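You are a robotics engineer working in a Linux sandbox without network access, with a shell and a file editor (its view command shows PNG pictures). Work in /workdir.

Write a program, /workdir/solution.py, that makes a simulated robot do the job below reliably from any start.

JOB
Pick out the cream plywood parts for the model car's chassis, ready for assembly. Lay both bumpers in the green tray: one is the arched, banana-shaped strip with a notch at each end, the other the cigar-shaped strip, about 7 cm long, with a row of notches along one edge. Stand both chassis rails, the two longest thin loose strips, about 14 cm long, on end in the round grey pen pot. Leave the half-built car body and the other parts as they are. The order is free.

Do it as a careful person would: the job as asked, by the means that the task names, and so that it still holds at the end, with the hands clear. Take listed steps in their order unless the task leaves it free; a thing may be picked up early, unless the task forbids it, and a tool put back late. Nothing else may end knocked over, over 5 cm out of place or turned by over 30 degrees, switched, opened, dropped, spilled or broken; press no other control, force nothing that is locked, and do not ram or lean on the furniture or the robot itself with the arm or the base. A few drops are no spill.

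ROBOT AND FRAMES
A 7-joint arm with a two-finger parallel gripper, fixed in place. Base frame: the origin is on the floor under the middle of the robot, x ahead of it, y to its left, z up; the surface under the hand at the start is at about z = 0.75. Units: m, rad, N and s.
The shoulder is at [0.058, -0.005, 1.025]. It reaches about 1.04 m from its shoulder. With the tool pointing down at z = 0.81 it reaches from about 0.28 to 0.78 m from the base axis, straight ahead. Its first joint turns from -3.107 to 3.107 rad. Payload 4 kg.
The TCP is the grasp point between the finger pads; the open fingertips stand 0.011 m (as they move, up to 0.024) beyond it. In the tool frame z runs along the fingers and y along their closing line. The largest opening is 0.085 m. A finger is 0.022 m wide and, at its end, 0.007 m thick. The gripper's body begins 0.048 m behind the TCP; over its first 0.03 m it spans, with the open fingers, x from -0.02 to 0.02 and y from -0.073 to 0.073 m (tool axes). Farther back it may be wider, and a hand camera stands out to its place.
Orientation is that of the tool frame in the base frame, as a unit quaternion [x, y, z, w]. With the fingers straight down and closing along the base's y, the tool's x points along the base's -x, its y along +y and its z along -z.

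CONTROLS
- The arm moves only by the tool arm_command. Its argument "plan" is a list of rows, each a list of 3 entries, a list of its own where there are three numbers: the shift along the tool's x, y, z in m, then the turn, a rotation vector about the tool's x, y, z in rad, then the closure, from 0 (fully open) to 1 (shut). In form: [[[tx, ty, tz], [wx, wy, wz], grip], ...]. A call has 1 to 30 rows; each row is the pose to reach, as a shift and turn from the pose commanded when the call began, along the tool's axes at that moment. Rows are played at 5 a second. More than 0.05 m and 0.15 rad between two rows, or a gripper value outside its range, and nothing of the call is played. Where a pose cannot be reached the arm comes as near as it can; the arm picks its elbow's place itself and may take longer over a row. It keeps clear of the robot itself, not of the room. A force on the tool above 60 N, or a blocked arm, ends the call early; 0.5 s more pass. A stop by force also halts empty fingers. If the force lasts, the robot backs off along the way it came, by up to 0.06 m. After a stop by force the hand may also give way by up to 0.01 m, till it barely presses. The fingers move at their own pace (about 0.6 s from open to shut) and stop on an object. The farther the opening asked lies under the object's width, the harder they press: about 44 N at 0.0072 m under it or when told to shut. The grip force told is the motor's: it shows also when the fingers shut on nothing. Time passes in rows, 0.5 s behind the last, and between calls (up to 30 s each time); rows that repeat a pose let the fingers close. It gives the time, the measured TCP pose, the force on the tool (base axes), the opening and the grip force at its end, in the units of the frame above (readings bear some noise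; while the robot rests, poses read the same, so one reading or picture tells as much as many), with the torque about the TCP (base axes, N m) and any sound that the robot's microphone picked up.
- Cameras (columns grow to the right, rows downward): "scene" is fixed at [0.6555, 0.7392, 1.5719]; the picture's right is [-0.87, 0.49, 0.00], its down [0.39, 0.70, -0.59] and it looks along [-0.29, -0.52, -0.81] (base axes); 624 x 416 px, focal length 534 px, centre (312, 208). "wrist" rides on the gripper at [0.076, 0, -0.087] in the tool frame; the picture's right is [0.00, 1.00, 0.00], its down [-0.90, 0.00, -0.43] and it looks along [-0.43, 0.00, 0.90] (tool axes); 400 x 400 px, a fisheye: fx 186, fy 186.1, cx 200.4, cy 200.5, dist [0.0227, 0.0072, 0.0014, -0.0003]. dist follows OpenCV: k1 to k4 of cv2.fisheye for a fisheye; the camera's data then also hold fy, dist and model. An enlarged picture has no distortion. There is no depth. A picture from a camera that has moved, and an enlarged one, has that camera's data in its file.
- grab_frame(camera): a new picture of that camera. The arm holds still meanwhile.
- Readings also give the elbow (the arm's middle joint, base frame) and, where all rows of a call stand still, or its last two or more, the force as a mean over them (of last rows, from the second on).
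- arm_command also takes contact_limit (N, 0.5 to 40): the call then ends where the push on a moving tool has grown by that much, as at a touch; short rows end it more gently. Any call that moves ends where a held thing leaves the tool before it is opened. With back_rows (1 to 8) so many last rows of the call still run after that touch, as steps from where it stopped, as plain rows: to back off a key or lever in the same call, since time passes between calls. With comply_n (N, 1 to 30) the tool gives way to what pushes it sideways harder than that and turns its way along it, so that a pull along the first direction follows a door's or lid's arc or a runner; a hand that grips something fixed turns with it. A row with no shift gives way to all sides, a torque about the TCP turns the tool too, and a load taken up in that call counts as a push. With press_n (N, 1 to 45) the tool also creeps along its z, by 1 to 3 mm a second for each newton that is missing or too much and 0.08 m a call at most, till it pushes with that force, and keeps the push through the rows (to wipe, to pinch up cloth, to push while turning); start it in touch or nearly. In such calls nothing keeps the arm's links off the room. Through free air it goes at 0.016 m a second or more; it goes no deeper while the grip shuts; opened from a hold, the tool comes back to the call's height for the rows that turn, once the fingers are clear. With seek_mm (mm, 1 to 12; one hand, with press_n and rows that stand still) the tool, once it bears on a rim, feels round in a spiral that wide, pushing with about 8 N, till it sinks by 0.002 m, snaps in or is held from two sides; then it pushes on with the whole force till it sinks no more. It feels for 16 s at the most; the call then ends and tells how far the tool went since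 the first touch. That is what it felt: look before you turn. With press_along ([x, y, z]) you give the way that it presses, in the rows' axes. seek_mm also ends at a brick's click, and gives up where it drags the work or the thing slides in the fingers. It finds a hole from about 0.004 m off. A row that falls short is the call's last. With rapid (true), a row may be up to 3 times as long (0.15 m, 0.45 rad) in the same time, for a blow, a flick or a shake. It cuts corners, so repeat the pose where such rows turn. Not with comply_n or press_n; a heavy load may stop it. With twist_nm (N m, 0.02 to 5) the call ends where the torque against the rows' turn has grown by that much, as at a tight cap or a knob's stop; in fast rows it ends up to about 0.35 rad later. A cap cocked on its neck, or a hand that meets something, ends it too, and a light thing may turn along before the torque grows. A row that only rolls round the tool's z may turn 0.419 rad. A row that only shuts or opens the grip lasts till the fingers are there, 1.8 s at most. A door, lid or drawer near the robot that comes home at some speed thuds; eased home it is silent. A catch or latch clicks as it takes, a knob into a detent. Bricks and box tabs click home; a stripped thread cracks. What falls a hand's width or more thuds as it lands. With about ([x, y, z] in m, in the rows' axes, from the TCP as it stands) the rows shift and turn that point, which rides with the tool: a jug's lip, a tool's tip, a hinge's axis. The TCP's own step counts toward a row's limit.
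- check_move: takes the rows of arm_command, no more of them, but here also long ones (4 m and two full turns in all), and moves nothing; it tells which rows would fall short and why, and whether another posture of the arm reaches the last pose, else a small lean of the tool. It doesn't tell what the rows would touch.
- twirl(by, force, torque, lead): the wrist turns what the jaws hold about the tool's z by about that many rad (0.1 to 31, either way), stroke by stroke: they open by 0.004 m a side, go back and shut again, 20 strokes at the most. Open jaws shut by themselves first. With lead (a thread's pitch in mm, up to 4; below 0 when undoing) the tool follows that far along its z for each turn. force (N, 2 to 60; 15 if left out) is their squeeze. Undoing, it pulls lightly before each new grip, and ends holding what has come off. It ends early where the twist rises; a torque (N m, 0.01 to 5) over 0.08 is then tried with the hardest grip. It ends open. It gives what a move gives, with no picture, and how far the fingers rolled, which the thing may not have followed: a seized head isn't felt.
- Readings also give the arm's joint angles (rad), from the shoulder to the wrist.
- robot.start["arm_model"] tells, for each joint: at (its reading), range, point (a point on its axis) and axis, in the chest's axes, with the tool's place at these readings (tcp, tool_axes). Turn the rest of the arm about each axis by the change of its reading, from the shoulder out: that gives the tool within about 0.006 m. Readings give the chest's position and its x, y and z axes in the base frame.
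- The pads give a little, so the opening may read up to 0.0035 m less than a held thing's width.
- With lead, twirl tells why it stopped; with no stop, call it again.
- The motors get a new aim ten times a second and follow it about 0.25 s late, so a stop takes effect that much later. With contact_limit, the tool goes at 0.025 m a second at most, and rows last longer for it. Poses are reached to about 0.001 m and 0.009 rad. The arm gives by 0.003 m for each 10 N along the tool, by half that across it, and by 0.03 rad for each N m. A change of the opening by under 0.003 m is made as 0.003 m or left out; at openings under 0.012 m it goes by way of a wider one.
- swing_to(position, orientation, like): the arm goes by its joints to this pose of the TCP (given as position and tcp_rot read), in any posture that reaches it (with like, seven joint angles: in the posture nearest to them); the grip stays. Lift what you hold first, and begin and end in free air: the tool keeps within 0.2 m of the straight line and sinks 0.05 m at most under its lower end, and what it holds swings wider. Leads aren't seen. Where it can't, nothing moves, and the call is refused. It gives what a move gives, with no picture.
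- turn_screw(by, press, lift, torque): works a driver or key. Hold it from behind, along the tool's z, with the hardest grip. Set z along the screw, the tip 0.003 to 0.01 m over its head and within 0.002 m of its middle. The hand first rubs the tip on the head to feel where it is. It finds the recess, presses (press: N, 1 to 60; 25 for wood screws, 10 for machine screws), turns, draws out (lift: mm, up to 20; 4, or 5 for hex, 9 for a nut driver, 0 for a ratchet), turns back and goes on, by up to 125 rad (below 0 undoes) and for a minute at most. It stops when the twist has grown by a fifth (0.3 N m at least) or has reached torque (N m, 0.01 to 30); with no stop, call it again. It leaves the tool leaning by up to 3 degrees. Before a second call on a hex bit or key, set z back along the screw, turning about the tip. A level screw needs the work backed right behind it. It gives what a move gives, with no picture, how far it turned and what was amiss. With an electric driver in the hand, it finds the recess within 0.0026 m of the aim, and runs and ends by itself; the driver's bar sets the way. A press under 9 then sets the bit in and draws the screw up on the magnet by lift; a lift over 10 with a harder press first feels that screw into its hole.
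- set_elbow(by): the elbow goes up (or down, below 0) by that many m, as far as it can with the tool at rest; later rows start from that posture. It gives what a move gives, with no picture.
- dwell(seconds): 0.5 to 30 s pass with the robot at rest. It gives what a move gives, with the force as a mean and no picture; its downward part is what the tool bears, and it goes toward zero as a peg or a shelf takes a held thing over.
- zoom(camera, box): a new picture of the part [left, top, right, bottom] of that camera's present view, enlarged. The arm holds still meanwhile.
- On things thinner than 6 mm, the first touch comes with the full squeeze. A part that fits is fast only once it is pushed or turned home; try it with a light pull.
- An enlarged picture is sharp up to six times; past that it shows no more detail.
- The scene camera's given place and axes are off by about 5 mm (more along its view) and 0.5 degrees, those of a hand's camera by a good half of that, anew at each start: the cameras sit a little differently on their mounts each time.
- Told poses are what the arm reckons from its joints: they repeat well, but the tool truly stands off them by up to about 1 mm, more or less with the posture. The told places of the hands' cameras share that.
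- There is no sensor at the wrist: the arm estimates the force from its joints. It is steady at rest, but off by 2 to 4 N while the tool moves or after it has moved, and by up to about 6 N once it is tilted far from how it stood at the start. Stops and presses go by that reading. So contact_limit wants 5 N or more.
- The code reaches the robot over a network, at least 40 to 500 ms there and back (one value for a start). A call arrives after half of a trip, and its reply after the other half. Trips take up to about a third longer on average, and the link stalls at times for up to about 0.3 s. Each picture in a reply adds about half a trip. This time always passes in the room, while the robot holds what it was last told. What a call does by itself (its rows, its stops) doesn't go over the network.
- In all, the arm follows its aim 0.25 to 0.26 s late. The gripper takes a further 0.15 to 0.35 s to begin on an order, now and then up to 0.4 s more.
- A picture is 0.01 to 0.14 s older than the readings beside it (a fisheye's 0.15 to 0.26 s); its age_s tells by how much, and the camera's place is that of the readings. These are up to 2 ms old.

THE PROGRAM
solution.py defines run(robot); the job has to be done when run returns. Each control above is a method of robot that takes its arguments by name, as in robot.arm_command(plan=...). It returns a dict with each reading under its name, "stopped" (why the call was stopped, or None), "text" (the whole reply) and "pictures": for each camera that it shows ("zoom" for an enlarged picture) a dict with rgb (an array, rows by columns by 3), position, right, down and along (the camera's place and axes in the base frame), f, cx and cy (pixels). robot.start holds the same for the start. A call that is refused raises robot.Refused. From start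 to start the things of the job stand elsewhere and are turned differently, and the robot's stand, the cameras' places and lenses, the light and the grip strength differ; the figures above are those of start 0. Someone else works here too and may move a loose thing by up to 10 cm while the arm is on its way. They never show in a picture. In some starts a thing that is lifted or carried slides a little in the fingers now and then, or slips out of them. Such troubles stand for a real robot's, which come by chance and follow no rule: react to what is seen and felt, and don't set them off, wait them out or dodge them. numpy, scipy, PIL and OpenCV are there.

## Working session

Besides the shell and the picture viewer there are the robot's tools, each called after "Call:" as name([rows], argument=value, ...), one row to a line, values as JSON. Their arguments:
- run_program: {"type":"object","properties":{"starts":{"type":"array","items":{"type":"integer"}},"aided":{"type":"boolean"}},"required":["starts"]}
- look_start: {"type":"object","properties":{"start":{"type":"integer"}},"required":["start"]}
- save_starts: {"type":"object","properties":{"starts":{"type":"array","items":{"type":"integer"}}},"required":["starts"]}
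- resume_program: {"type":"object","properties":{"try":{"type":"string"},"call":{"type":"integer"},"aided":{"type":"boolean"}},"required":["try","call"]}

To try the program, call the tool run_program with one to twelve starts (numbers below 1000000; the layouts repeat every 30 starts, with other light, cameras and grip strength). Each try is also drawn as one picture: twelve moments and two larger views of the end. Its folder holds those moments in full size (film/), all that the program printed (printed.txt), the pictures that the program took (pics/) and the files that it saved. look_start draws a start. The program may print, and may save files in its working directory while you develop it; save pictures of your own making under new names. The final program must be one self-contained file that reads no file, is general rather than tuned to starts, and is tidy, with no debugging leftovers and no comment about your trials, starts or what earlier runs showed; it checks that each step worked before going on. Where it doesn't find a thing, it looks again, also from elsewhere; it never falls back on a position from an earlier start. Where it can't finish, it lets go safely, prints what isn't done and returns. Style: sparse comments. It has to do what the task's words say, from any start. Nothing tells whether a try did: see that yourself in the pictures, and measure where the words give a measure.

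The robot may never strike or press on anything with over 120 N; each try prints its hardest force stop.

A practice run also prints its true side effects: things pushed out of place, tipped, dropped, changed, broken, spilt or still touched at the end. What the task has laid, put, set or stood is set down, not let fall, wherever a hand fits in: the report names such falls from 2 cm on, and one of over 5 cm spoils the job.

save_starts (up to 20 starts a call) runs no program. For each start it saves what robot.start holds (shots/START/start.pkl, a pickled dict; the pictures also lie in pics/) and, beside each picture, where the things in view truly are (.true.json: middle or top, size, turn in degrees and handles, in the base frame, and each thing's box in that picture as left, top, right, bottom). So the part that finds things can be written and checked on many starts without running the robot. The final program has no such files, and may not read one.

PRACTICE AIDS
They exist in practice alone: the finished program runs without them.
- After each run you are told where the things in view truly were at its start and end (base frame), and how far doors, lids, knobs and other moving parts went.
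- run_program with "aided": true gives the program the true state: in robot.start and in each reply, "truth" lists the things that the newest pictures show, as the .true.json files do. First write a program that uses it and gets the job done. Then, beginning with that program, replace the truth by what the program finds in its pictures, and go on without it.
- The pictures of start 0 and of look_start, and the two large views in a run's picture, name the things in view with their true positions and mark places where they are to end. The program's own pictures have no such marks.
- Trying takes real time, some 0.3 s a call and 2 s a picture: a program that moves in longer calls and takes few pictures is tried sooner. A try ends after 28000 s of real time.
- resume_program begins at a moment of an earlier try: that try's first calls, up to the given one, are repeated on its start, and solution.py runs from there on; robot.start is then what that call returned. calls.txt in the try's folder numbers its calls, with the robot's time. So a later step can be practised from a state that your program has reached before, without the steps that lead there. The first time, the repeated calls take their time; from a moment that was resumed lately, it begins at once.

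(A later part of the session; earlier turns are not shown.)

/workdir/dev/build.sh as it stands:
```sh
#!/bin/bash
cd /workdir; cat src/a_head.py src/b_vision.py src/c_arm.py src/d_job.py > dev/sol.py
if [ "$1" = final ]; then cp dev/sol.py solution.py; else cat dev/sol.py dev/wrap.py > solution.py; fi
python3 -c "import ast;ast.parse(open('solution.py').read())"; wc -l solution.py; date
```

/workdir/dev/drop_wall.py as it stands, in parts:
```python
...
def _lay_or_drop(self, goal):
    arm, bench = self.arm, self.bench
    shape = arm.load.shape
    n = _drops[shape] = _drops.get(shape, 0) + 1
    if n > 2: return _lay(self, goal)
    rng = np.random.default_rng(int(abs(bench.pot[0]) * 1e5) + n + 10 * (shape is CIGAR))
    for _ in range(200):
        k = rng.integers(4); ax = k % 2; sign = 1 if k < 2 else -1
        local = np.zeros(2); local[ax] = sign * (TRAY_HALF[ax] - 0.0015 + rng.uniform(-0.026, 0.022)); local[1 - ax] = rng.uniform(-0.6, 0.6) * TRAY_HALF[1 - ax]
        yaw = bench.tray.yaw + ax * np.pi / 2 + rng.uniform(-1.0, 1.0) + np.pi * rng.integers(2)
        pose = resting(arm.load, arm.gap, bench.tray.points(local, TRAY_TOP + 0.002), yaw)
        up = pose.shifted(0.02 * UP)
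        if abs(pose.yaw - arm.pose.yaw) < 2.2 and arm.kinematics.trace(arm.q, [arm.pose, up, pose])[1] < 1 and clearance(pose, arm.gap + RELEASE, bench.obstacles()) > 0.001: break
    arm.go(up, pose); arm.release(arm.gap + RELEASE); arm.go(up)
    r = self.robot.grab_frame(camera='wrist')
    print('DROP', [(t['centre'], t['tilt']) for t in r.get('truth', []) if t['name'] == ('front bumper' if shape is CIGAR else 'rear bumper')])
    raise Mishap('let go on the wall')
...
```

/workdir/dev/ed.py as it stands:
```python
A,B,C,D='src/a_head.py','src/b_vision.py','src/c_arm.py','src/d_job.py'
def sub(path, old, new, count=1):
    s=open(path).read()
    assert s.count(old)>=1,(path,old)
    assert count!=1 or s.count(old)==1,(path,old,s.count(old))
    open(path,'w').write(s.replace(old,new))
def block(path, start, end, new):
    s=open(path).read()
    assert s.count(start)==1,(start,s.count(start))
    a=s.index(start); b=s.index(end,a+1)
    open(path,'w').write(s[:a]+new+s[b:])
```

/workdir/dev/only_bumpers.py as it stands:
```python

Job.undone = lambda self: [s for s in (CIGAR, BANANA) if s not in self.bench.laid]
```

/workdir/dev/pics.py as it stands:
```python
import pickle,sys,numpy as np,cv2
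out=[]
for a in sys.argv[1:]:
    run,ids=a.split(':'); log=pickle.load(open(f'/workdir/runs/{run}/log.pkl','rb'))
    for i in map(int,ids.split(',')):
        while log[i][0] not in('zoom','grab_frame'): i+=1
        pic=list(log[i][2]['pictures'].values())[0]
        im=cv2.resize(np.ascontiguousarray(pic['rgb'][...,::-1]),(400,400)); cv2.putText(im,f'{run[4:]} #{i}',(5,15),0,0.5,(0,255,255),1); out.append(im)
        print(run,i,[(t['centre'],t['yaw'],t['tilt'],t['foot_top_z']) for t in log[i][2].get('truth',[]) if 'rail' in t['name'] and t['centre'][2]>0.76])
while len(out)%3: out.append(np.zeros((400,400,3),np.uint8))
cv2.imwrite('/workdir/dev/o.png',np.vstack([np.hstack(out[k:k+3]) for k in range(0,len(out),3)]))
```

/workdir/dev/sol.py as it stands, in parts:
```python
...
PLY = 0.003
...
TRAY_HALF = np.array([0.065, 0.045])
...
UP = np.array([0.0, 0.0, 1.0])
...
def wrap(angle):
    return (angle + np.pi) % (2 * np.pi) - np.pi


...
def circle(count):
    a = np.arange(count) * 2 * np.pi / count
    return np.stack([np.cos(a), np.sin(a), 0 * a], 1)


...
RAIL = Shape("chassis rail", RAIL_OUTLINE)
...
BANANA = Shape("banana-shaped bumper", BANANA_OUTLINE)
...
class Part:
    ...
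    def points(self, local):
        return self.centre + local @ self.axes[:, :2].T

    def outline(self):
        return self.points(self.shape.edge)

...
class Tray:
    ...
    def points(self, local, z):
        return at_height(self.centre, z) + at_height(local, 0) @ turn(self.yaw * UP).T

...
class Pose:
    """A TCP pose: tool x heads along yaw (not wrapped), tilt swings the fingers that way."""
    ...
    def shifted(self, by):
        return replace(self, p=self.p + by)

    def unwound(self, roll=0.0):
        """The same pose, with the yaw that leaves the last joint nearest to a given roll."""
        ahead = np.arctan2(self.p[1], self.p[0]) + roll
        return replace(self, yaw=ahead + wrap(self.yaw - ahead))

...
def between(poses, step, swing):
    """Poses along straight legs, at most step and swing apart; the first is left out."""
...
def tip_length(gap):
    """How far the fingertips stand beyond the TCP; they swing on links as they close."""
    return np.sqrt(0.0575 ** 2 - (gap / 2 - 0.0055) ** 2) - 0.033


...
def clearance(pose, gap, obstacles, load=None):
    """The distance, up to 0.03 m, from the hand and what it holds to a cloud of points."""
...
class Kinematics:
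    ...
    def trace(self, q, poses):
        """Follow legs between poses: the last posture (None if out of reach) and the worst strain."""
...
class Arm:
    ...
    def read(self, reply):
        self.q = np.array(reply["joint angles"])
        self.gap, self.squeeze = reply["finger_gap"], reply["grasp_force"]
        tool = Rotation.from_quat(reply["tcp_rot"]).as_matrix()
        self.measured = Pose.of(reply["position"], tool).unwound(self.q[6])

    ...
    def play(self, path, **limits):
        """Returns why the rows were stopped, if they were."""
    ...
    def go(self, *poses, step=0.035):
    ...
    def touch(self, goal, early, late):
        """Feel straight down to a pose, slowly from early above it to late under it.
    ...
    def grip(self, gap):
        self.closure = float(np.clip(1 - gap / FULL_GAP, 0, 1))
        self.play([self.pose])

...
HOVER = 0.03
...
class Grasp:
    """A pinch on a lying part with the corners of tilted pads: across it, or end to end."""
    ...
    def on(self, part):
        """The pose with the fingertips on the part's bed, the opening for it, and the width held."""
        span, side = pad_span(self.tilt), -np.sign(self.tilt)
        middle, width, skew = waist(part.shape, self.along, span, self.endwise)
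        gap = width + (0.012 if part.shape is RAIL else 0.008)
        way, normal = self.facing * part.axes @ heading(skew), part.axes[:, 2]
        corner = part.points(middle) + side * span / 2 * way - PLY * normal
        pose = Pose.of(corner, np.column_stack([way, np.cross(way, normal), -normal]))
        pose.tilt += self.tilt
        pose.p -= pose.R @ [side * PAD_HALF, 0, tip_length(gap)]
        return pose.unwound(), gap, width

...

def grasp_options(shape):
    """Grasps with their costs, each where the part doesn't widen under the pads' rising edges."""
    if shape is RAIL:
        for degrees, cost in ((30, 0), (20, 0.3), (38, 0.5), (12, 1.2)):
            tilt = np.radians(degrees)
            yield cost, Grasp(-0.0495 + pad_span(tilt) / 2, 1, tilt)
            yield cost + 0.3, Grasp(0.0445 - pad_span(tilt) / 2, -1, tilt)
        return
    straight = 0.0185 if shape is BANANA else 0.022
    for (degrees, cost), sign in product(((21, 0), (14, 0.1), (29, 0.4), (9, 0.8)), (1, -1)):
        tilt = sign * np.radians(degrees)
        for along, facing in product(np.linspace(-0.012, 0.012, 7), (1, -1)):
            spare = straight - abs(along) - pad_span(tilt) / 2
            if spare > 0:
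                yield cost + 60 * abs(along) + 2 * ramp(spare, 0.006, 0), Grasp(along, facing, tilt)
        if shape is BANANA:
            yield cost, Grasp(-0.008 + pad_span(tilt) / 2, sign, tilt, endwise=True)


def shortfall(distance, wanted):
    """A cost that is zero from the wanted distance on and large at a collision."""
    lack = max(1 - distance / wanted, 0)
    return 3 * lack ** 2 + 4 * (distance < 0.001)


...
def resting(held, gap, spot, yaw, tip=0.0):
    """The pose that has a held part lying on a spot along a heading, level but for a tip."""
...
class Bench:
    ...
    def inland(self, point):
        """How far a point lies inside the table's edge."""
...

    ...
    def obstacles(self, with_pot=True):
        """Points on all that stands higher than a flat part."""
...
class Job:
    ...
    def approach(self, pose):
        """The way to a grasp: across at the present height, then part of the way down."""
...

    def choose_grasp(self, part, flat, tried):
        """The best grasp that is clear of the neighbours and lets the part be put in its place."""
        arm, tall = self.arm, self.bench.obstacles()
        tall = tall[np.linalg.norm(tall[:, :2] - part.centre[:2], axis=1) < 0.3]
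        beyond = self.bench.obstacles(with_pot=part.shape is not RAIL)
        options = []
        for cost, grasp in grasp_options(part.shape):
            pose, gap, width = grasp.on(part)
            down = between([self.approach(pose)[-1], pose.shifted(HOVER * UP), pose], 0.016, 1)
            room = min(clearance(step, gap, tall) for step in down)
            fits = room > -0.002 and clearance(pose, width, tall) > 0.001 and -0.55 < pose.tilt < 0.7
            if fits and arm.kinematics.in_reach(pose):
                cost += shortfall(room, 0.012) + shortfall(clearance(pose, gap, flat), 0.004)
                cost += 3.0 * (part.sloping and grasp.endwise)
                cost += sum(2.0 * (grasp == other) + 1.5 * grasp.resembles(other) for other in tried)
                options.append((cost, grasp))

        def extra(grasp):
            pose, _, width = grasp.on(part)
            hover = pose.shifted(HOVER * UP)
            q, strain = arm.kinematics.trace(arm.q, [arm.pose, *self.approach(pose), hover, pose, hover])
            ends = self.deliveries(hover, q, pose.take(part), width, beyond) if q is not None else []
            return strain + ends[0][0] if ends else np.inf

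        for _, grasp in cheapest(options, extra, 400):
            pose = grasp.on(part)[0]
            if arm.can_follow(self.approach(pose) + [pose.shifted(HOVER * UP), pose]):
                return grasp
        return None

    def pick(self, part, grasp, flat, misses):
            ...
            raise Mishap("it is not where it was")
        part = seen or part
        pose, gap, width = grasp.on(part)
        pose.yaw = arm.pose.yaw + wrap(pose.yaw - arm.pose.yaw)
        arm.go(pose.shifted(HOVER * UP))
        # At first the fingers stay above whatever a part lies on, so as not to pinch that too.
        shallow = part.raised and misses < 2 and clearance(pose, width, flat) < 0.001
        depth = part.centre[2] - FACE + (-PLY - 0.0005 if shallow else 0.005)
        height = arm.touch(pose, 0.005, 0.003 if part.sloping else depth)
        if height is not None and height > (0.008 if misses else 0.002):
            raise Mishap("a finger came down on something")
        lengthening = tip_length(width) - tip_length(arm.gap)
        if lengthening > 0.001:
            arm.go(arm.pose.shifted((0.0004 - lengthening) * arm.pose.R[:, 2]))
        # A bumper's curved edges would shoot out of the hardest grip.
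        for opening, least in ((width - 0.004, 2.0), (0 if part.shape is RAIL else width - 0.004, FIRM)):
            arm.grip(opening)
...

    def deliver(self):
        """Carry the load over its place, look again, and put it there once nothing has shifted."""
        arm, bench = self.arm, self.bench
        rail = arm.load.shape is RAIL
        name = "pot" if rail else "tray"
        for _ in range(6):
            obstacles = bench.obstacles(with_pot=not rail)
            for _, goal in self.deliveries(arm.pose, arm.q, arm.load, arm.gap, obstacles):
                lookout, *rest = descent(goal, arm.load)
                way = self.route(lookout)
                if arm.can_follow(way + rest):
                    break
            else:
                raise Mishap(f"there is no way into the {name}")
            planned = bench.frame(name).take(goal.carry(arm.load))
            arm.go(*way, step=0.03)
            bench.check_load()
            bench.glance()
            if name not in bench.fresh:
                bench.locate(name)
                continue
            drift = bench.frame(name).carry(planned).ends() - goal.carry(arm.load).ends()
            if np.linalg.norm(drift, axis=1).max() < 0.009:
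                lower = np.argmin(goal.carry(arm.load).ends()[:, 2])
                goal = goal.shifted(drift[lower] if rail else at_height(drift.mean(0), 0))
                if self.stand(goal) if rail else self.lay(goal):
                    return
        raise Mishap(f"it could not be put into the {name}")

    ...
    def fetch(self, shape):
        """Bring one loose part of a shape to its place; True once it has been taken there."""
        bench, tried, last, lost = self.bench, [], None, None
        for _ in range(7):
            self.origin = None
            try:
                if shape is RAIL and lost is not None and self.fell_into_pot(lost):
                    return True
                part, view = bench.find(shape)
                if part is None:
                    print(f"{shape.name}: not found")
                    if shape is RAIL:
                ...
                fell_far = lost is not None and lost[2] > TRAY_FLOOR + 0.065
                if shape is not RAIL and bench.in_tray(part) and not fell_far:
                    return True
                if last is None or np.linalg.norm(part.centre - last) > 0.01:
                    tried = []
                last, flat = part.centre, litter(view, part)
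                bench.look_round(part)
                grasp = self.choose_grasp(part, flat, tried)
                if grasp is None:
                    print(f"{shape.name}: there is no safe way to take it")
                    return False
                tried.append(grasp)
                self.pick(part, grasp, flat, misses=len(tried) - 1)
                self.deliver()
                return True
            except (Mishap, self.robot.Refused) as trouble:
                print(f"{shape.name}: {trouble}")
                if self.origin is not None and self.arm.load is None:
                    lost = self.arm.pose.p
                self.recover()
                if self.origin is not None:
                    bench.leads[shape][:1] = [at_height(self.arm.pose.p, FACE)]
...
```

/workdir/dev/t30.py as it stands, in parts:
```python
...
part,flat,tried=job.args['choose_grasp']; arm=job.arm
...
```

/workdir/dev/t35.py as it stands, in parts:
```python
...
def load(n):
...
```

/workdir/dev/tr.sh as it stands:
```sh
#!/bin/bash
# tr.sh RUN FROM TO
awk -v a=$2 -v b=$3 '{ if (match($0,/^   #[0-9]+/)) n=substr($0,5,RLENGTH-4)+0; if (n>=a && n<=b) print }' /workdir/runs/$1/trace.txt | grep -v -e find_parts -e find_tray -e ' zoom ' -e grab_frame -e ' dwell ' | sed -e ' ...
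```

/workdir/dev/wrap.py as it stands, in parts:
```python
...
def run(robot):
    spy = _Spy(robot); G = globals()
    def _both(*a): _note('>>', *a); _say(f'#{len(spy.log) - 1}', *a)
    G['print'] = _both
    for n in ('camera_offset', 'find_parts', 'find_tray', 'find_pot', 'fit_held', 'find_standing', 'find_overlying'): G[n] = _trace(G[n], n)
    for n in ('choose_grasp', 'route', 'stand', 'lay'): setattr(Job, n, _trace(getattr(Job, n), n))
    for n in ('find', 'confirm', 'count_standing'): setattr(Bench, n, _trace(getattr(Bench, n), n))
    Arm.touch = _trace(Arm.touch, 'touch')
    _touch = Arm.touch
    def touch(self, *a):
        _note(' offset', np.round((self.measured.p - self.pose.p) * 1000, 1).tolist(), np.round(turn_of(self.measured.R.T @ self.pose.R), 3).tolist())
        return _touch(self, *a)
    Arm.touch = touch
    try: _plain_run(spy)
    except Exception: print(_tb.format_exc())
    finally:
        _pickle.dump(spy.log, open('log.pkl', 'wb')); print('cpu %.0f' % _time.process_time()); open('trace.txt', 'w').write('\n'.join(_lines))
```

```bash
cd /workdir; python3 - <<'E'
import pickle
log=pickle.load(open('runs/033_start51/log.pkl','rb')); last=None
for n,(name,kw,r) in enumerate(log):
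    if isinstance(r,dict):
        t=[(t['top'][:2],t['yaw']) for t in r.get('truth',[]) if t['name']=='parts tray' and 'top' in t]
        if t and t!=last: print(n,name,t); last=t
E
dev/tr.sh 033_start51 50 78 190;  dev/tr.sh 033_start50 239 280 170 | grep -v find_pot
```

```text
0 start [([0.58, 0.26], -88.0)]
201 arm_command [([0.585, 0.259], -100.0)]
>> DROP [([0.517, 0.288, 0.762], 17)]
>> cigar-shaped bumper: let go on the wall
   #51 rows=6 t=121.6 p=[0.5173, 0.2873, 0.9553] gap=0.0257 g=0.0 q=[1.13, 0.47, 0.74, 1.74, -0.39, 0.7, 0.05]  
   #52 rows=3 t=122.8 p=[0.5173, 0.287, 1.0048] gap=0.0257 g=0.0 q=[1.17, 0.41, 0.78, 1.66, -0.31, 0.83, -0.0]  
   #53 swing_to rows=0 t=125.6 p=[0.451, 0.2503, 1.0049] gap=0.0257 g=0.1 q=[0.56, 0.4, -0.01, 1.48, 0.0, 1.26, -0.06]  
   #54 rows=2 t=126.6 p=[0.4502, 0.25, 0.9548] gap=0.0257 g=0.0 q=[0.56, 0.45, -0.01, 1.58, 0.0, 1.11, -0.06]  
 find_pot -> [[0.3419, 0.5148], 1.6838] (0.6s)
 find -> [<cigar- c=[0.5179, 0.2884, 0.7634] yaw=16.2 pitch=16.6 s=0.895>, view] (6.7s)
   #58 check every row is in reach
 choose_grasp -> Grasp(along=(-0.004), facing=1, tilt=(-0.3665191429188092), endwise=False) (1.9s)
   #59 rows=1 t=137.7 p=[0.4502, 0.2501, 0.9551] gap=0.0257 g=0.0 q=[0.56, 0.45, -0.01, 1.58, 0.0, 1.11, -0.06]  
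   #60 rows=5 t=139.2 p=[0.5099, 0.2877, 0.8961] gap=0.0257 g=0.0 q=[0.63, 0.73, 0.06, 1.28, 0.02, 1.23, -0.3]  
 find_pot -> [[0.66, 0.4278], 0.2063] (0.6s)
   #62 rows=4 t=141.8 p=[0.5094, 0.2878, 0.8146] gap=0.0257 g=0.0 q=[0.63, 0.83, 0.06, 1.37, 0.02, 1.04, -0.3]  
 confirm -> <cigar- c=[0.5159, 0.2876, 0.7634] yaw=15.4 pitch=16.6 s=0.956> (0.2s)
   #65 rows=1 t=144.3 p=[0.5074, 0.2871, 0.8149] gap=0.0257 g=0.0 q=[0.63, 0.83, 0.06, 1.38, 0.01, 1.04, -0.31]  
 offset [0.0, 0.1, -0.4] [0.003, 0.003, 0.005]
   #66 rows=6 t=146.1 p=[0.5073, 0.2869, 0.7898] gap=0.0257 g=0.0 q=[0.63, 0.87, 0.06, 1.4, 0.01, 0.98, -0.32]  
   #67 rows=9 t=148.5 p=[0.5075, 0.2869, 0.782] gap=0.0257 g=0.0 q=[0.63, 0.88, 0.06, 1.4, 0.01, 0.97, -0.32]  
 touch -> None (0.0s)
   #68 rows=1 t=149.7 p=[0.5076, 0.2869, 0.782] gap=0.0163 g=18.3 q=[0.63, 0.88, 0.06, 1.4, 0.01, 0.97, -0.32]  
   #69 rows=1 t=150.4 p=[0.5076, 0.2869, 0.782] gap=0.0163 g=18.7 q=[0.63, 0.88, 0.06, 1.4, 0.01, 0.97, -0.32]  
   #70 rows=4 t=151.8 p=[0.5078, 0.2868, 0.8125] gap=0.0163 g=18.5 q=[0.63, 0.83, 0.06, 1.38, 0.01, 1.03, -0.32]  
 fit_held -> <cigar- c=[0.5147, 0.2869, 0.793] yaw=16.1 pitch=15.8 s=0.998> (0.5s)
 route -> [<Pose [0.5074, 0.287, 0.8123] [16.1, -4.5, -4.6]>, <Pose [0.5279, 0.2799, 0.8082] [35.2, -8.4, -3.5]>, <Pose [0.5485, 0.2728, 0.8082] [54.4, -12.4, -2.3]>, <Pose [0.569, 0.2657, 0
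   #73 check every row is in reach
   #74 rows=18 t=158.3 p=[0.5894, 0.2585, 0.8079] gap=0.0163 g=17.7 q=[0.55, 1.03, -0.14, 1.01, 0.43, 1.33, 0.83]  
 fit_held -> <cigar- c=[0.59, 0.2679, 0.7884] yaw=93.0 pitch=1.8 s=0.974> (0.9s)
   #78 rows=9 t=163.6 p=[0.5992, 0.2973, 0.7954] gap=0.016 g=17.2 q=[0.56, 1.36, -0.07, 0.3, 0.2, 1.84, 0.35]  
>> DROP [([0.525, -0.353, 0.764], 23)]
>> banana-shaped bumper: let go on the wall
   #240 rows=6 t=431.4 p=[0.5383, -0.3412, 0.9557] gap=0.024 g=0.1 q=[-0.6, 0.76, 0.34, 1.07, -0.5, 1.43, -1.22]  
   #241 rows=20 t=436.0 p=[0.4745, -0.3001, 0.9542] gap=0.024 g=0.1 q=[-0.58, 0.55, 0.07, 1.41, -0.04, 1.18, 0.1]  
 find_overlying -> <banana c=[0.5234, -0.3537, 0.7385] yaw=-133.1 pitch=0.0 s=0.904> (1.7s)
 find -> [<banana c=[0.5247, -0.3526, 0.7651] yaw=-133.1 pitch=-23.8 s=0.904>, view] (9.9s)
   #245 check every row is in reach
 choose_grasp -> Grasp(along=(-0.0019838285996962328), facing=1, tilt=(0.24434609527920614), endwise=True) (26.2s)
   #246 rows=1 t=475.2 p=[0.4745, -0.3001, 0.9547] gap=0.0712 g=0.1 q=[-0.58, 0.55, 0.07, 1.41, -0.04, 1.18, 0.1]  
   #247 rows=8 t=477.6 p=[0.5188, -0.3566, 0.8885] gap=0.0712 g=0.0 q=[-0.96, 0.67, -0.11, 1.56, -0.54, 0.78, 0.44]  
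   #249 rows=4 t=480.1 p=[0.5195, -0.3563, 0.8087] gap=0.0712 g=0.0 q=[-0.99, 0.81, -0.16, 1.62, -0.58, 0.6, 0.55]  
 confirm -> <banana c=[0.5243, -0.3528, 0.7651] yaw=-133.6 pitch=-23.8 s=0.956> (0.1s)
   #252 rows=1 t=482.5 p=[0.5194, -0.3563, 0.809] gap=0.0712 g=0.0 q=[-0.98, 0.8, -0.16, 1.62, -0.59, 0.6, 0.55]  
 offset [0.2, 0.1, -0.1] [-0.001, 0.001, 0.001]
   #253 rows=6 t=484.3 p=[0.5193, -0.3564, 0.7841] gap=0.0712 g=0.0 q=[-1.0, 0.85, -0.18, 1.63, -0.6, 0.54, 0.58]  
   #254 rows=9 t=486.7 p=[0.5177, -0.3594, 0.7786] gap=0.0728 g=2.4 q=[-1.0, 0.86, -0.18, 1.63, -0.6, 0.53, 0.58]  
 touch -> None (0.0s)
   #255 rows=1 t=487.4 p=[0.5181, -0.3587, 0.7795] gap=0.0723 g=0.6 q=[-1.0, 0.86, -0.18, 1.63, -0.6, 0.53, 0.59]  
   #256 rows=1 t=488.6 p=[0.517, -0.3592, 0.78] gap=0.0605 g=1.0 q=[-1.01, 0.86, -0.18, 1.64, -0.6, 0.53, 0.59]  
   #257 rows=1 t=490.1 p=[0.5173, -0.3588, 0.7802] gap=0.0672 g=0.0 q=[-1.0, 0.86, -0.18, 1.64, -0.6, 0.53, 0.59]  
>> banana-shaped bumper: the fingers missed it
   #258 rows=7 t=492.1 p=[0.5177, -0.3571, 0.9553] gap=0.0669 g=0.1 q=[-0.93, 0.58, -0.07, 1.48, -0.49, 0.93, 0.33]  
   #259 rows=6 t=494.0 p=[0.4612, -0.3103, 0.9558] gap=0.0669 g=0.1 q=[-0.61, 0.54, 0.09, 1.43, -0.05, 1.18, 0.11]  
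 find -> [<banana c=[0.5352, -0.3764, 0.7604] yaw=-177.2 pitch=0.0 s=0.929>, view] (7.0s)
   #263 check every row is in reach
 choose_grasp -> Grasp(along=(0.004), facing=-1, tilt=(-0.24434609527920614), endwise=False) (33.0s)
   #264 rows=1 t=532.1 p=[0.4614, -0.3103, 0.9554] gap=0.0232 g=0.0 q=[-0.61, 0.54, 0.09, 1.43, -0.05, 1.18, 0.11]  
   #265 rows=10 t=534.8 p=[0.532, -0.38, 0.8926] gap=0.0237 g=0.0 q=[-0.6, 1.01, 0.02, 0.74, 0.12, 1.59, 0.62]  
   #267 rows=4 t=536.8 p=[0.5324, -0.3806, 0.8141] gap=0.0237 g=0.0 q=[-0.6, 1.08, 0.02, 0.85, 0.12, 1.42, 0.6]  
 confirm -> <banana c=[0.5317, -0.3768, 0.7648] yaw=-179.3 pitch=0.0 s=0.766> (0.3s)
   #270 rows=1 t=539.3 p=[0.5283, -0.3805, 0.8177] gap=0.0232 g=0.1 q=[-0.61, 1.07, 0.03, 0.86, 0.11, 1.42, 0.57]  
 offset [-0.6, -0.7, -0.2] [0.001, 0.0, -0.002]
   #271 rows=6 t=541.1 p=[0.5288, -0.3801, 0.7926] gap=0.0232 g=0.0 q=[-0.6, 1.1, 0.03, 0.87, 0.11, 1.38, 0.56]  
   #272 rows=22 t=545.9 p=[0.5285, -0.3802, 0.7755] gap=0.0237 g=0.0 q=[-0.6, 1.12, 0.03, 0.88, 0.11, 1.34, 0.56] STOP 21: the force on the tool changed by as much as was
 touch -> -0.0124 (0.0s)
   #273 rows=1 t=547.1 p=[0.5288, -0.3802, 0.776] gap=0.0168 g=17.9 q=[-0.6, 1.12, 0.03, 0.88, 0.11, 1.35, 0.56]  
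   #274 rows=1 t=547.9 p=[0.5288, -0.3802, 0.776] gap=0.0168 g=17.7 q=[-0.6, 1.12, 0.03, 0.88, 0.11, 1.35, 0.56]  
   #275 rows=4 t=548.8 p=[0.5283, -0.3801, 0.7932] gap=0.0115 g=0.1 q=[-0.6, 1.1, 0.03, 0.88, 0.11, 1.37, 0.56] STOP 3: the held thing left the tool; the commanded pose i
>> banana-shaped bumper: the part slipped out of the fingers
   #276 rows=6 t=550.6 p=[0.5287, -0.3795, 0.9553] gap=0.0115 g=0.1 q=[-0.6, 0.98, 0.04, 0.61, 0.11, 1.76, 0.61]  
   #277 rows=8 t=552.8 p=[0.4664, -0.3355, 0.9548] gap=0.0115 g=0.0 q=[-0.64, 0.58, 0.1, 1.35, -0.06, 1.21, 0.12]  
 find -> [<banana c=[0.5326, -0.3787, 0.753] yaw=168.1 pitch=0.0 s=0.969>, view] (5.9s)
```

```bash
cd /workdir; dev/tr.sh 033_start51 186 206 190 | grep -v find_pot; python3 dev/pics.py 033_start51:188,196,204 033_start50:242,250,261,268 033_start49:55,131
```

```text
   #186 rows=6 t=359.4 p=[0.5415, 0.2452, 0.9552] gap=0.024 g=0.0 q=[0.37, 0.91, 0.18, 0.83, -0.41, 1.8, -0.61]  
   #187 rows=12 t=362.4 p=[0.4717, 0.2137, 0.9549] gap=0.024 g=0.0 q=[0.56, 0.45, 0.12, 1.58, -0.06, 1.12, 0.01]  
 find -> [<banana c=[0.5511, 0.2468, 0.7651] yaw=159.9 pitch=17.7 s=0.883>, view] (8.7s)
   #191 check every row is in reach
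 choose_grasp -> Grasp(along=(-0.008), facing=-1, tilt=(0.3665191429188092), endwise=False) (14.1s)
   #192 rows=1 t=387.7 p=[0.4719, 0.2138, 0.9549] gap=0.024 g=0.0 q=[0.56, 0.45, 0.12, 1.58, -0.06, 1.12, 0.0]  
   #193 rows=10 t=390.3 p=[0.5633, 0.2429, 0.8958] gap=0.024 g=0.0 q=[0.66, 0.74, 0.3, 1.29, -0.11, 1.16, -0.63]  
   #195 rows=4 t=392.8 p=[0.5633, 0.2426, 0.8153] gap=0.024 g=0.0 q=[0.65, 0.84, 0.28, 1.38, -0.13, 0.97, -0.63]  
 confirm -> <banana c=[0.5502, 0.2463, 0.7651] yaw=161.9 pitch=17.7 s=0.942> (0.2s)
   #198 rows=1 t=395.3 p=[0.5621, 0.2426, 0.816] gap=0.024 g=0.0 q=[0.65, 0.83, 0.27, 1.38, -0.12, 0.96, -0.61]  
 offset [-0.2, 0.3, 0.1] [-0.002, -0.002, 0.0]
   #199 rows=6 t=397.1 p=[0.5616, 0.2426, 0.7905] gap=0.024 g=0.0 q=[0.65, 0.87, 0.26, 1.4, -0.13, 0.91, -0.61]  
   #200 rows=9 t=399.4 p=[0.5615, 0.2427, 0.7823] gap=0.024 g=0.1 q=[0.65, 0.88, 0.26, 1.4, -0.13, 0.89, -0.61]  
 touch -> None (0.0s)
   #201 rows=1 t=400.6 p=[0.5619, 0.2429, 0.7831] gap=0.0151 g=16.9 q=[0.65, 0.88, 0.26, 1.4, -0.13, 0.89, -0.61]  
   #202 rows=1 t=401.4 p=[0.5619, 0.2429, 0.7831] gap=0.0151 g=19.0 q=[0.65, 0.88, 0.26, 1.4, -0.13, 0.89, -0.61]  
   #203 rows=4 t=402.8 p=[0.5622, 0.2428, 0.8132] gap=0.0151 g=19.6 q=[0.65, 0.84, 0.27, 1.39, -0.12, 0.96, -0.61]  
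 fit_held -> <banana c=[0.551, 0.2464, 0.7955] yaw=159.0 pitch=18.9 s=0.778> (1.3s)
 route -> [<Pose [0.5623, 0.2423, 0.8129] [-12.2, 2.8, -5.2]>, <Pose [0.5632, 0.2469, 0.8083] [9.9, 6.8, -4.2]>, <Pose [0.5641, 0.2514, 0.8083] [32.1, 10.7, -3.1]>, <Pose [0.565, 0.256, 0.80
   #206 check every row is in reach
033_start51 188 []
033_start51 197 []
033_start51 205 []
033_start50 242 []
033_start50 251 []
033_start50 262 []
033_start50 269 []
033_start49 56 []
033_start49 132 []
```

View /workdir/dev/o.png

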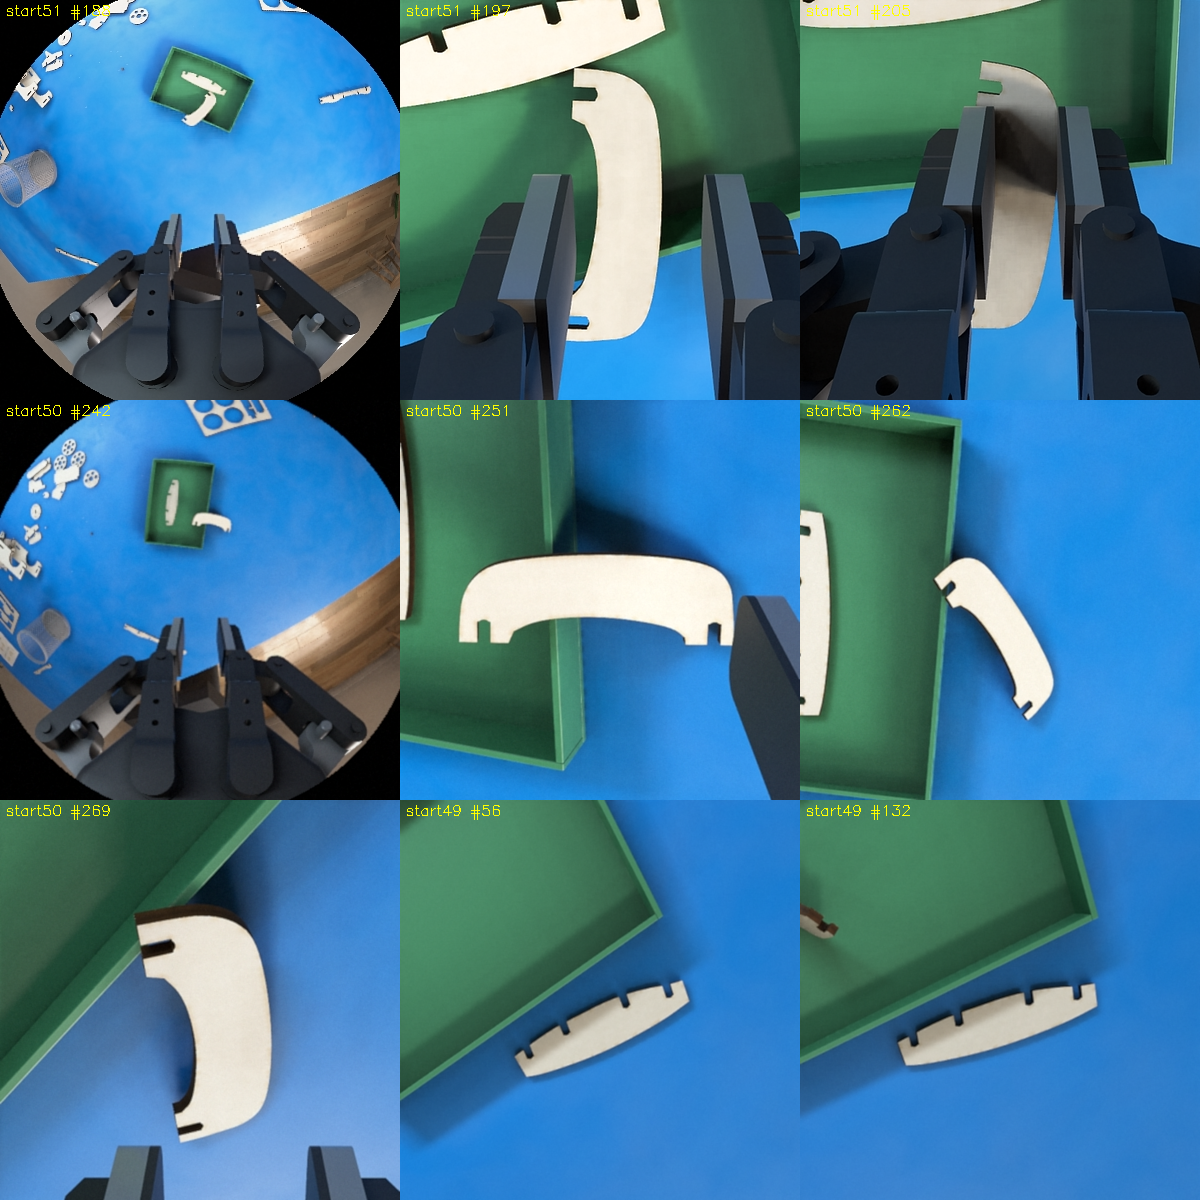

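```bash
cd /workdir; python3 - <<'E'
import sys; sys.path.insert(0,'dev')
from ed import *
sub(D,'''        corner = part.points(middle) + side * span / 2 * way - PLY * normal
''','''        corner = part.points(middle) + side * span / 2 * way - (PLY + 0.002 * part.sloping) * normal
''')
sub(D,"0.003 if part.sloping else depth)","0 if part.sloping else depth)")
sub(D,'''                cost += 3.0 * (part.sloping and grasp.endwise)
''','')
sub(D,'''        for cost, grasp in grasp_options(part.shape):
''','''        for cost, grasp in grasp_options(part):
''')
sub(D,'''def grasp_options(shape):
    """Grasps with their costs, each where the part doesn't widen under the pads' rising edges."""
    if shape is RAIL:''','''def grasp_options(part):
    """Grasps with their costs, each where the part doesn't widen under the pads' rising edges."""
    if part.shape is RAIL:''')
sub(D,"    straight = 0.0185 if shape is BANANA else 0.022\n","    straight = 0.0185 if part.shape is BANANA else 0.022\n")
sub(D,"        if shape is BANANA:\n            yield cost, Grasp(-0.008","        if part.shape is BANANA and not part.sloping:\n            yield cost, Grasp(-0.008")
sub(D,'''    def deliver(self):
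''','''    def drag(self, part, flat):
        """Slide a part to a freer place under the shut fingertips; False if they can't get at it."""
        arm, tall = self.arm, self.bench.obstacles()
        near = np.vstack([tall, flat])[:, :2]

        def freedom(shift):
            return min(cdist(part.outline()[::4, :2] + k * shift[:2], near).min() / k
                       for k in (0.25, 0.5, 0.75, 1)) - (self.bench.inland(part.centre + shift) < 0.03)

        def cost(pose):
            way = [*self.approach(pose), pose, pose.shifted(shift)]
            room = min(clearance(step, 0, tall) for step in between(way[-3:], 0.012, 1))
            strain = arm.kinematics.trace(arm.q, [arm.pose] + way)[1] if room > 0.001 else np.inf
            return strain + shortfall(room, 0.006) + 200 * np.linalg.norm((pose.p - part.centre)[:2])

        shift = max(0.025 * circle(16), key=freedom)
        poses = [Pose(part.centre + share * shift + tip_length(0) * UP, part.yaw + k * np.pi / 4).unwound()
                 for share, k in product((0, 0.12, 0.24, 0.36), range(8))]
        pose = min(poses, key=cost)
        if not np.isfinite(cost(pose)):
            return False
        arm.grip(0)
        arm.go(*self.approach(pose), pose.shifted(HOVER * UP))
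        height = arm.touch(pose, 0.008, 0.006)
        if height is not None and height < 0.005:
            arm.play(between([arm.pose, arm.pose.shifted(shift)], 0.003, 1), press_n=6)
            arm.pose = arm.measured
        arm.go(arm.pose.shifted(HOVER * UP), step=0.012)
        return True

    def deliver(self):
''')
sub(D,'''                if grasp is None:
                    print(f"{shape.name}: there is no safe way to take it")
''','''                if grasp is None:
                    if drags < 2 and self.drag(part, flat):
                        drags += 1
                        continue
                    print(f"{shape.name}: there is no safe way to take it")
''')
sub(D,"        bench, tried, last, lost = self.bench, [], None, None\n","        bench, tried, last, lost, drags = self.bench, [], None, None, 0\n")
s=open('dev/drop_wall.py').read()
s=s.replace("        pose = resting(","""        if n == 1:
            local[ax] = sign * (TRAY_HALF[ax] + rng.uniform(0.011, 0.016)); yaw = bench.tray.yaw + (1 - ax) * np.pi / 2 + rng.uniform(-0.1, 0.1) + np.pi * rng.integers(2)
        pose = resting(""")
open('dev/drop_wall.py','w').write(s)
s=open('dev/wrap.py').read().replace("('choose_grasp', 'route',","('choose_grasp', 'drag', 'route',"); open('dev/wrap.py','w').write(s)
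E
dev/build.sh; awk 'length>110' dev/sol.py; cat dev/t30.py
```

```text
1774 solution.py
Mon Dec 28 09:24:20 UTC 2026
from replay import *
import sol
sol.print=lambda *a:None
job=replay(sys.argv[1],int(sys.argv[2])); self=job
part,flat,tried=job.args['choose_grasp']; arm=job.arm
tall=job.bench.obstacles(); beyond=tall; rows=[]
print(part.shape.name, 'laid',[ (p.centre.round(3),round(np.degrees(p.yaw))) for p in job.bench.laid.values()])
for cost,grasp in grasp_options(part.shape):
    pose,gap,width=grasp.on(part)
    down = between([self.approach(pose)[-1], pose.shifted(HOVER * UP), pose], 0.016, 1)
    room = min(clearance(step, gap, tall) for step in down)
    if room>-0.002 and arm.kinematics.in_reach(pose):
        rows.append((cost+shortfall(room,0.012)+shortfall(clearance(pose,gap,flat),0.004),grasp,room,clearance(pose,gap,flat)))
    elif grasp.endwise: print('endwise out',round(np.degrees(grasp.tilt)),round(room,4))
for c,grasp,room,fl in sorted(rows,key=lambda r:r[0])[:14]:
    pose,_,width=grasp.on(part); hover=pose.shifted(HOVER*UP)
    q,strain=arm.kinematics.trace(arm.q,[arm.pose,*self.approach(pose),hover,pose,hover])
    ends=self.deliveries(hover,q,pose.take(part),width,beyond) if q is not None else []
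    s=''
    if ends:
        loc=job.bench.frame('tray').take(ends[0][1].carry(pose.take(part))); s=f"{ends[0][0]:.2f} at {loc.centre[:2].round(3)} yaw {np.degrees(loc.yaw):.0f}"
    print(f"{c:.2f} along {grasp.along:.3f} f {grasp.facing} t {np.degrees(grasp.tilt):.0f} e {grasp.endwise} room {room:.4f} flat {fl:.4f} strain {strain:.2f} ->",s)
```

```bash
cd /workdir; cat dev/sol.py dev/wrap.py dev/only_bumpers.py dev/drop_wall.py > solution.py
```

```text
(no output)
```

Call:
run_program(starts=[49,50,54,55], aided=true)

```text
start 49: the program ran to its end; ended at 508 s after 210 calls; force stops 0; side effects: none; picture: runs/034_start49/film.png
truly, at the start (base frame, m): front bumper middle [0.577, 0.403, 0.751], turned 33.0 degrees; parts tray top [0.686, 0.235, 0.751], turned 138.0 degrees; rear bumper middle [0.571, 0.444, 0.751], turned -4.0 degrees; chassis rail middle [0.42, 0.169, 0.751], turned 118.0 degrees; pen pot middle [0.461, 0.392, 0.799], turned 155.0 degrees; chassis rail middle [0.123, 0.579, 0.751], turned -24.0 degrees
truly, at the end (base frame, m): front bumper middle [0.694, 0.26, 0.753], turned 134.0 degrees; parts tray top [0.685, 0.233, 0.751], turned 137.0 degrees; rear bumper middle [0.695, 0.224, 0.753], turned 138.0 degrees; chassis rail middle [0.42, 0.169, 0.751], turned 118.0 degrees; pen pot middle [0.461, 0.392, 0.799], turned 155.0 degrees; chassis rail middle [0.123, 0.579, 0.751], turned -24.0 degrees; parts tray middle [0.685, 0.233, 0.758], turned 137.0 degrees; spoked wheel middle [0.697, 0.369, 0.751], turned 51.0 degrees; spoked wheel middle [0.731, 0.405, 0.751], turned 55.0 degrees; floor plate middle [0.704, 0.423, 0.754], turned -78.0 degrees; seat side middle [0.684, 0.435, 0.751],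 turned -23.0 degrees; spoked wheel middle [0.727, 0.445, 0.751], turned 39.0 degrees; spoked wheel middle [0.756, 0.432, 0.751], turned 1.0 degrees; wing mirror middle [0.668, 0.47, 0.751], turned -71.0 degrees; plywood sheet middle [0.891, 0.205, 0.751], turned 37.0 degrees; hub disc middle [0.898, 0.256, 0.751], turned 37.0 degrees
#51 DROP [([0.638, 0.3, 0.751], 0)]
#51 cigar-shaped bumper: let go on the wall
#62 cigar-shaped bumper: the arm fell short
#91 DROP [([0.692, 0.258, 0.753], 0)]
#91 cigar-shaped bumper: let go on the wall
#134 DROP [([0.646, 0.305, 0.751], 0)]
#134 banana-shaped bumper: let go on the wall
#164 DROP [([0.713, 0.195, 0.763], 17)]
#164 banana-shaped bumper: let go on the wall
#210 Both bumpers lie in the tray and both rails stand in the pot.
#210 cpu 160

start 50: the program ran to its end; ended at 432 s after 233 calls; force stops 0; side effects: none; picture: runs/034_start50/film.png
truly, at the start (base frame, m): front bumper middle [0.643, -0.123, 0.751], turned -12.0 degrees; parts tray top [0.577, -0.324, 0.751], turned 140.0 degrees; rear bumper middle [0.667, -0.09, 0.751], turned -49.0 degrees; chassis rail middle [0.394, -0.143, 0.751], turned 30.0 degrees; pen pot middle [0.549, 0.05, 0.799], turned -94.0 degrees; chassis rail middle [0.482, 0.283, 0.751], turned 86.0 degrees; side panel middle [0.735, -0.01, 0.807], turned 18.0 degrees; windscreen frame middle [0.735, 0.018, 0.789], turned 108.0 degrees; steering wheel middle [0.738, 0.004, 0.771], turned 108.0 degrees; dashboard middle [0.716, -0.059, 0.751], turned -109.0 degrees; side panel middle [0.73, 0.006, 0.757], turned 18.0 degrees; bulkhead middle [0.758, -0.002, 0.78], turned 108.0 degrees; console rib middle [0.74, -0.06, 0.751], turned -99.0 degrees
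truly, at the end (base frame, m): front bumper middle [0.582, -0.317, 0.753], turned -42.0 degrees; parts tray top [0.578, -0.324, 0.751], turned 140.0 degrees; rear bumper middle [0.548, -0.318, 0.753], turned -42.0 degrees; chassis rail middle [0.394, -0.143, 0.751], turned 30.0 degrees; pen pot middle [0.549, 0.05, 0.799], turned -94.0 degrees; chassis rail middle [0.482, 0.283, 0.751], turned 86.0 degrees; parts tray middle [0.578, -0.324, 0.758], turned 140.0 degrees; spoked wheel middle [0.704, -0.232, 0.751], turned 6.0 degrees; spoked wheel middle [0.753, -0.232, 0.751], turned 10.0 degrees; floor plate middle [0.747, -0.199, 0.754], turned -123.0 degrees; seat side middle [0.742, -0.176, 0.751], turned -68.0 degrees; spoked wheel middle [0.779, -0.2, 0.751], turned -6.0 degrees; spoked wheel middle [0.789, -0.23, 0.751], turned -44.0 degrees; wing mirror middle [0.755, -0.14, 0.751], turned -116.0 degrees; plywood sheet middle [0.725, -0.485, 0.751], turned -8.0 degrees; dashboard middle [0.716, -0.059, 0.751], turned -109.0 degrees
#51 DROP [([0.531, -0.365, 0.751], 0)]
#51 cigar-shaped bumper: let go on the wall
#91 DROP [([0.533, -0.259, 0.764], 20)]
#91 cigar-shaped bumper: let go on the wall
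#160 DROP [([0.522, -0.357, 0.751], 0)]
#160 banana-shaped bumper: let go on the wall
#190 DROP [([0.603, -0.299, 0.765], 21)]
#190 banana-shaped bumper: let go on the wall
#233 Both bumpers lie in the tray and both rails stand in the pot.
#233 cpu 161

start 54: the program ran to its end; ended at 527 s after 267 calls; force stops 0; side effects: none; picture: runs/034_start54/film.png
truly, at the start (base frame, m): front bumper middle [0.577, 0.403, 0.751], turned 33.0 degrees; parts tray top [0.671, 0.141, 0.751], turned 41.0 degrees; rear bumper middle [0.571, 0.444, 0.751], turned -4.0 degrees; chassis rail middle [0.498, 0.157, 0.751], turned 100.0 degrees; pen pot middle [0.469, 0.376, 0.799], turned -56.0 degrees; chassis rail middle [0.22, 0.576, 0.751], turned -129.0 degrees
truly, at the end (base frame, m): front bumper middle [0.66, 0.148, 0.753], turned -145.0 degrees; parts tray top [0.663, 0.139, 0.751], turned 34.0 degrees; rear bumper middle [0.67, 0.126, 0.753], turned 34.0 degrees; chassis rail middle [0.498, 0.157, 0.751], turned 100.0 degrees; pen pot middle [0.469, 0.376, 0.799], turned -56.0 degrees; chassis rail middle [0.22, 0.576, 0.751], turned -129.0 degrees; parts tray middle [0.663, 0.139, 0.758], turned 34.0 degrees; spoked wheel middle [0.697, 0.369, 0.751], turned 51.0 degrees; spoked wheel middle [0.731, 0.405, 0.751], turned 55.0 degrees; floor plate middle [0.704, 0.423, 0.754], turned -78.0 degrees; plywood sheet middle [0.891, 0.205, 0.751], turned 37.0 degrees; seat side middle [0.684, 0.435, 0.751], turned -23.0 degrees; hub disc middle [0.898, 0.256, 0.751], turned 37.0 degrees; spoked wheel middle [0.727, 0.445, 0.751], turned 39.0 degrees; spoked wheel middle [0.756, 0.432, 0.751], turned 1.0 degrees; wing mirror middle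 [0.668, 0.47, 0.751], turned -71.0 degrees
#46 cigar-shaped bumper: the part slipped out of the fingers
#75 DROP [([0.679, 0.069, 0.751], 0)]
#75 cigar-shaped bumper: let go on the wall
#94 cigar-shaped bumper: the arm fell short
#123 DROP [([0.673, 0.103, 0.764], 16)]
#123 cigar-shaped bumper: let go on the wall
#194 DROP [([0.618, 0.172, 0.751], 0)]
#194 banana-shaped bumper: let go on the wall
#223 DROP [([0.659, 0.188, 0.767], 0)]
#223 banana-shaped bumper: let go on the wall
#267 Both bumpers lie in the tray and both rails stand in the pot.
#267 cpu 210

start 55: the program ran to its end; ended at 550 s after 267 calls; force stops 0; side effects: none; picture: runs/034_start55/film.png
truly, at the start (base frame, m): front bumper middle [0.577, 0.403, 0.751], turned 33.0 degrees; parts tray top [0.725, 0.125, 0.751], turned 46.0 degrees; rear bumper middle [0.571, 0.444, 0.751], turned -4.0 degrees; chassis rail middle [0.808, 0.024, 0.751], turned -28.0 degrees; pen pot middle [0.28, 0.567, 0.799], turned 107.0 degrees; chassis rail middle [0.073, 0.445, 0.751], turned -170.0 degrees
truly, at the end (base frame, m): front bumper middle [0.717, 0.132, 0.753], turned 41.0 degrees; parts tray top [0.729, 0.124, 0.751], turned 46.0 degrees; rear bumper middle [0.739, 0.109, 0.753], turned 44.0 degrees; chassis rail middle [0.813, 0.026, 0.751], turned -27.0 degrees; pen pot middle [0.28, 0.567, 0.799], turned 107.0 degrees; chassis rail middle [0.073, 0.445, 0.751], turned -170.0 degrees; parts tray middle [0.729, 0.124, 0.758], turned 46.0 degrees; plywood sheet middle [0.891, 0.205, 0.751], turned 37.0 degrees; spoked wheel middle [0.697, 0.369, 0.751], turned 51.0 degrees; hub disc middle [0.898, 0.256, 0.751], turned 37.0 degrees; spoked wheel middle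 [0.731, 0.405, 0.751], turned 55.0 degrees; floor plate middle [0.704, 0.423, 0.754], turned -78.0 degrees; seat side middle [0.684, 0.435, 0.751], turned -23.0 degrees; spoked wheel middle [0.756, 0.432, 0.751], turned 1.0 degrees; spoked wheel middle [0.727, 0.445, 0.751], turned 39.0 degrees; display base middle [0.997, 0.0, 0.756], turned -45.0 degrees
#53 DROP [([0.657, 0.082, 0.751], 0)]
#53 cigar-shaped bumper: let go on the wall
#66 cigar-shaped bumper: the arm fell short
#100 DROP [([0.705, 0.076, 0.763], 18)]
#100 cigar-shaped bumper: let go on the wall
#170 DROP [([0.759, 0.075, 0.753], 6)]
#170 banana-shaped bumper: let go on the wall
#221 DROP [([0.756, 0.155, 0.763], 13)]
#221 banana-shaped bumper: let go on the wall
#267 Both bumpers lie in the tray and both rails stand in the pot.
#267 cpu 222
```

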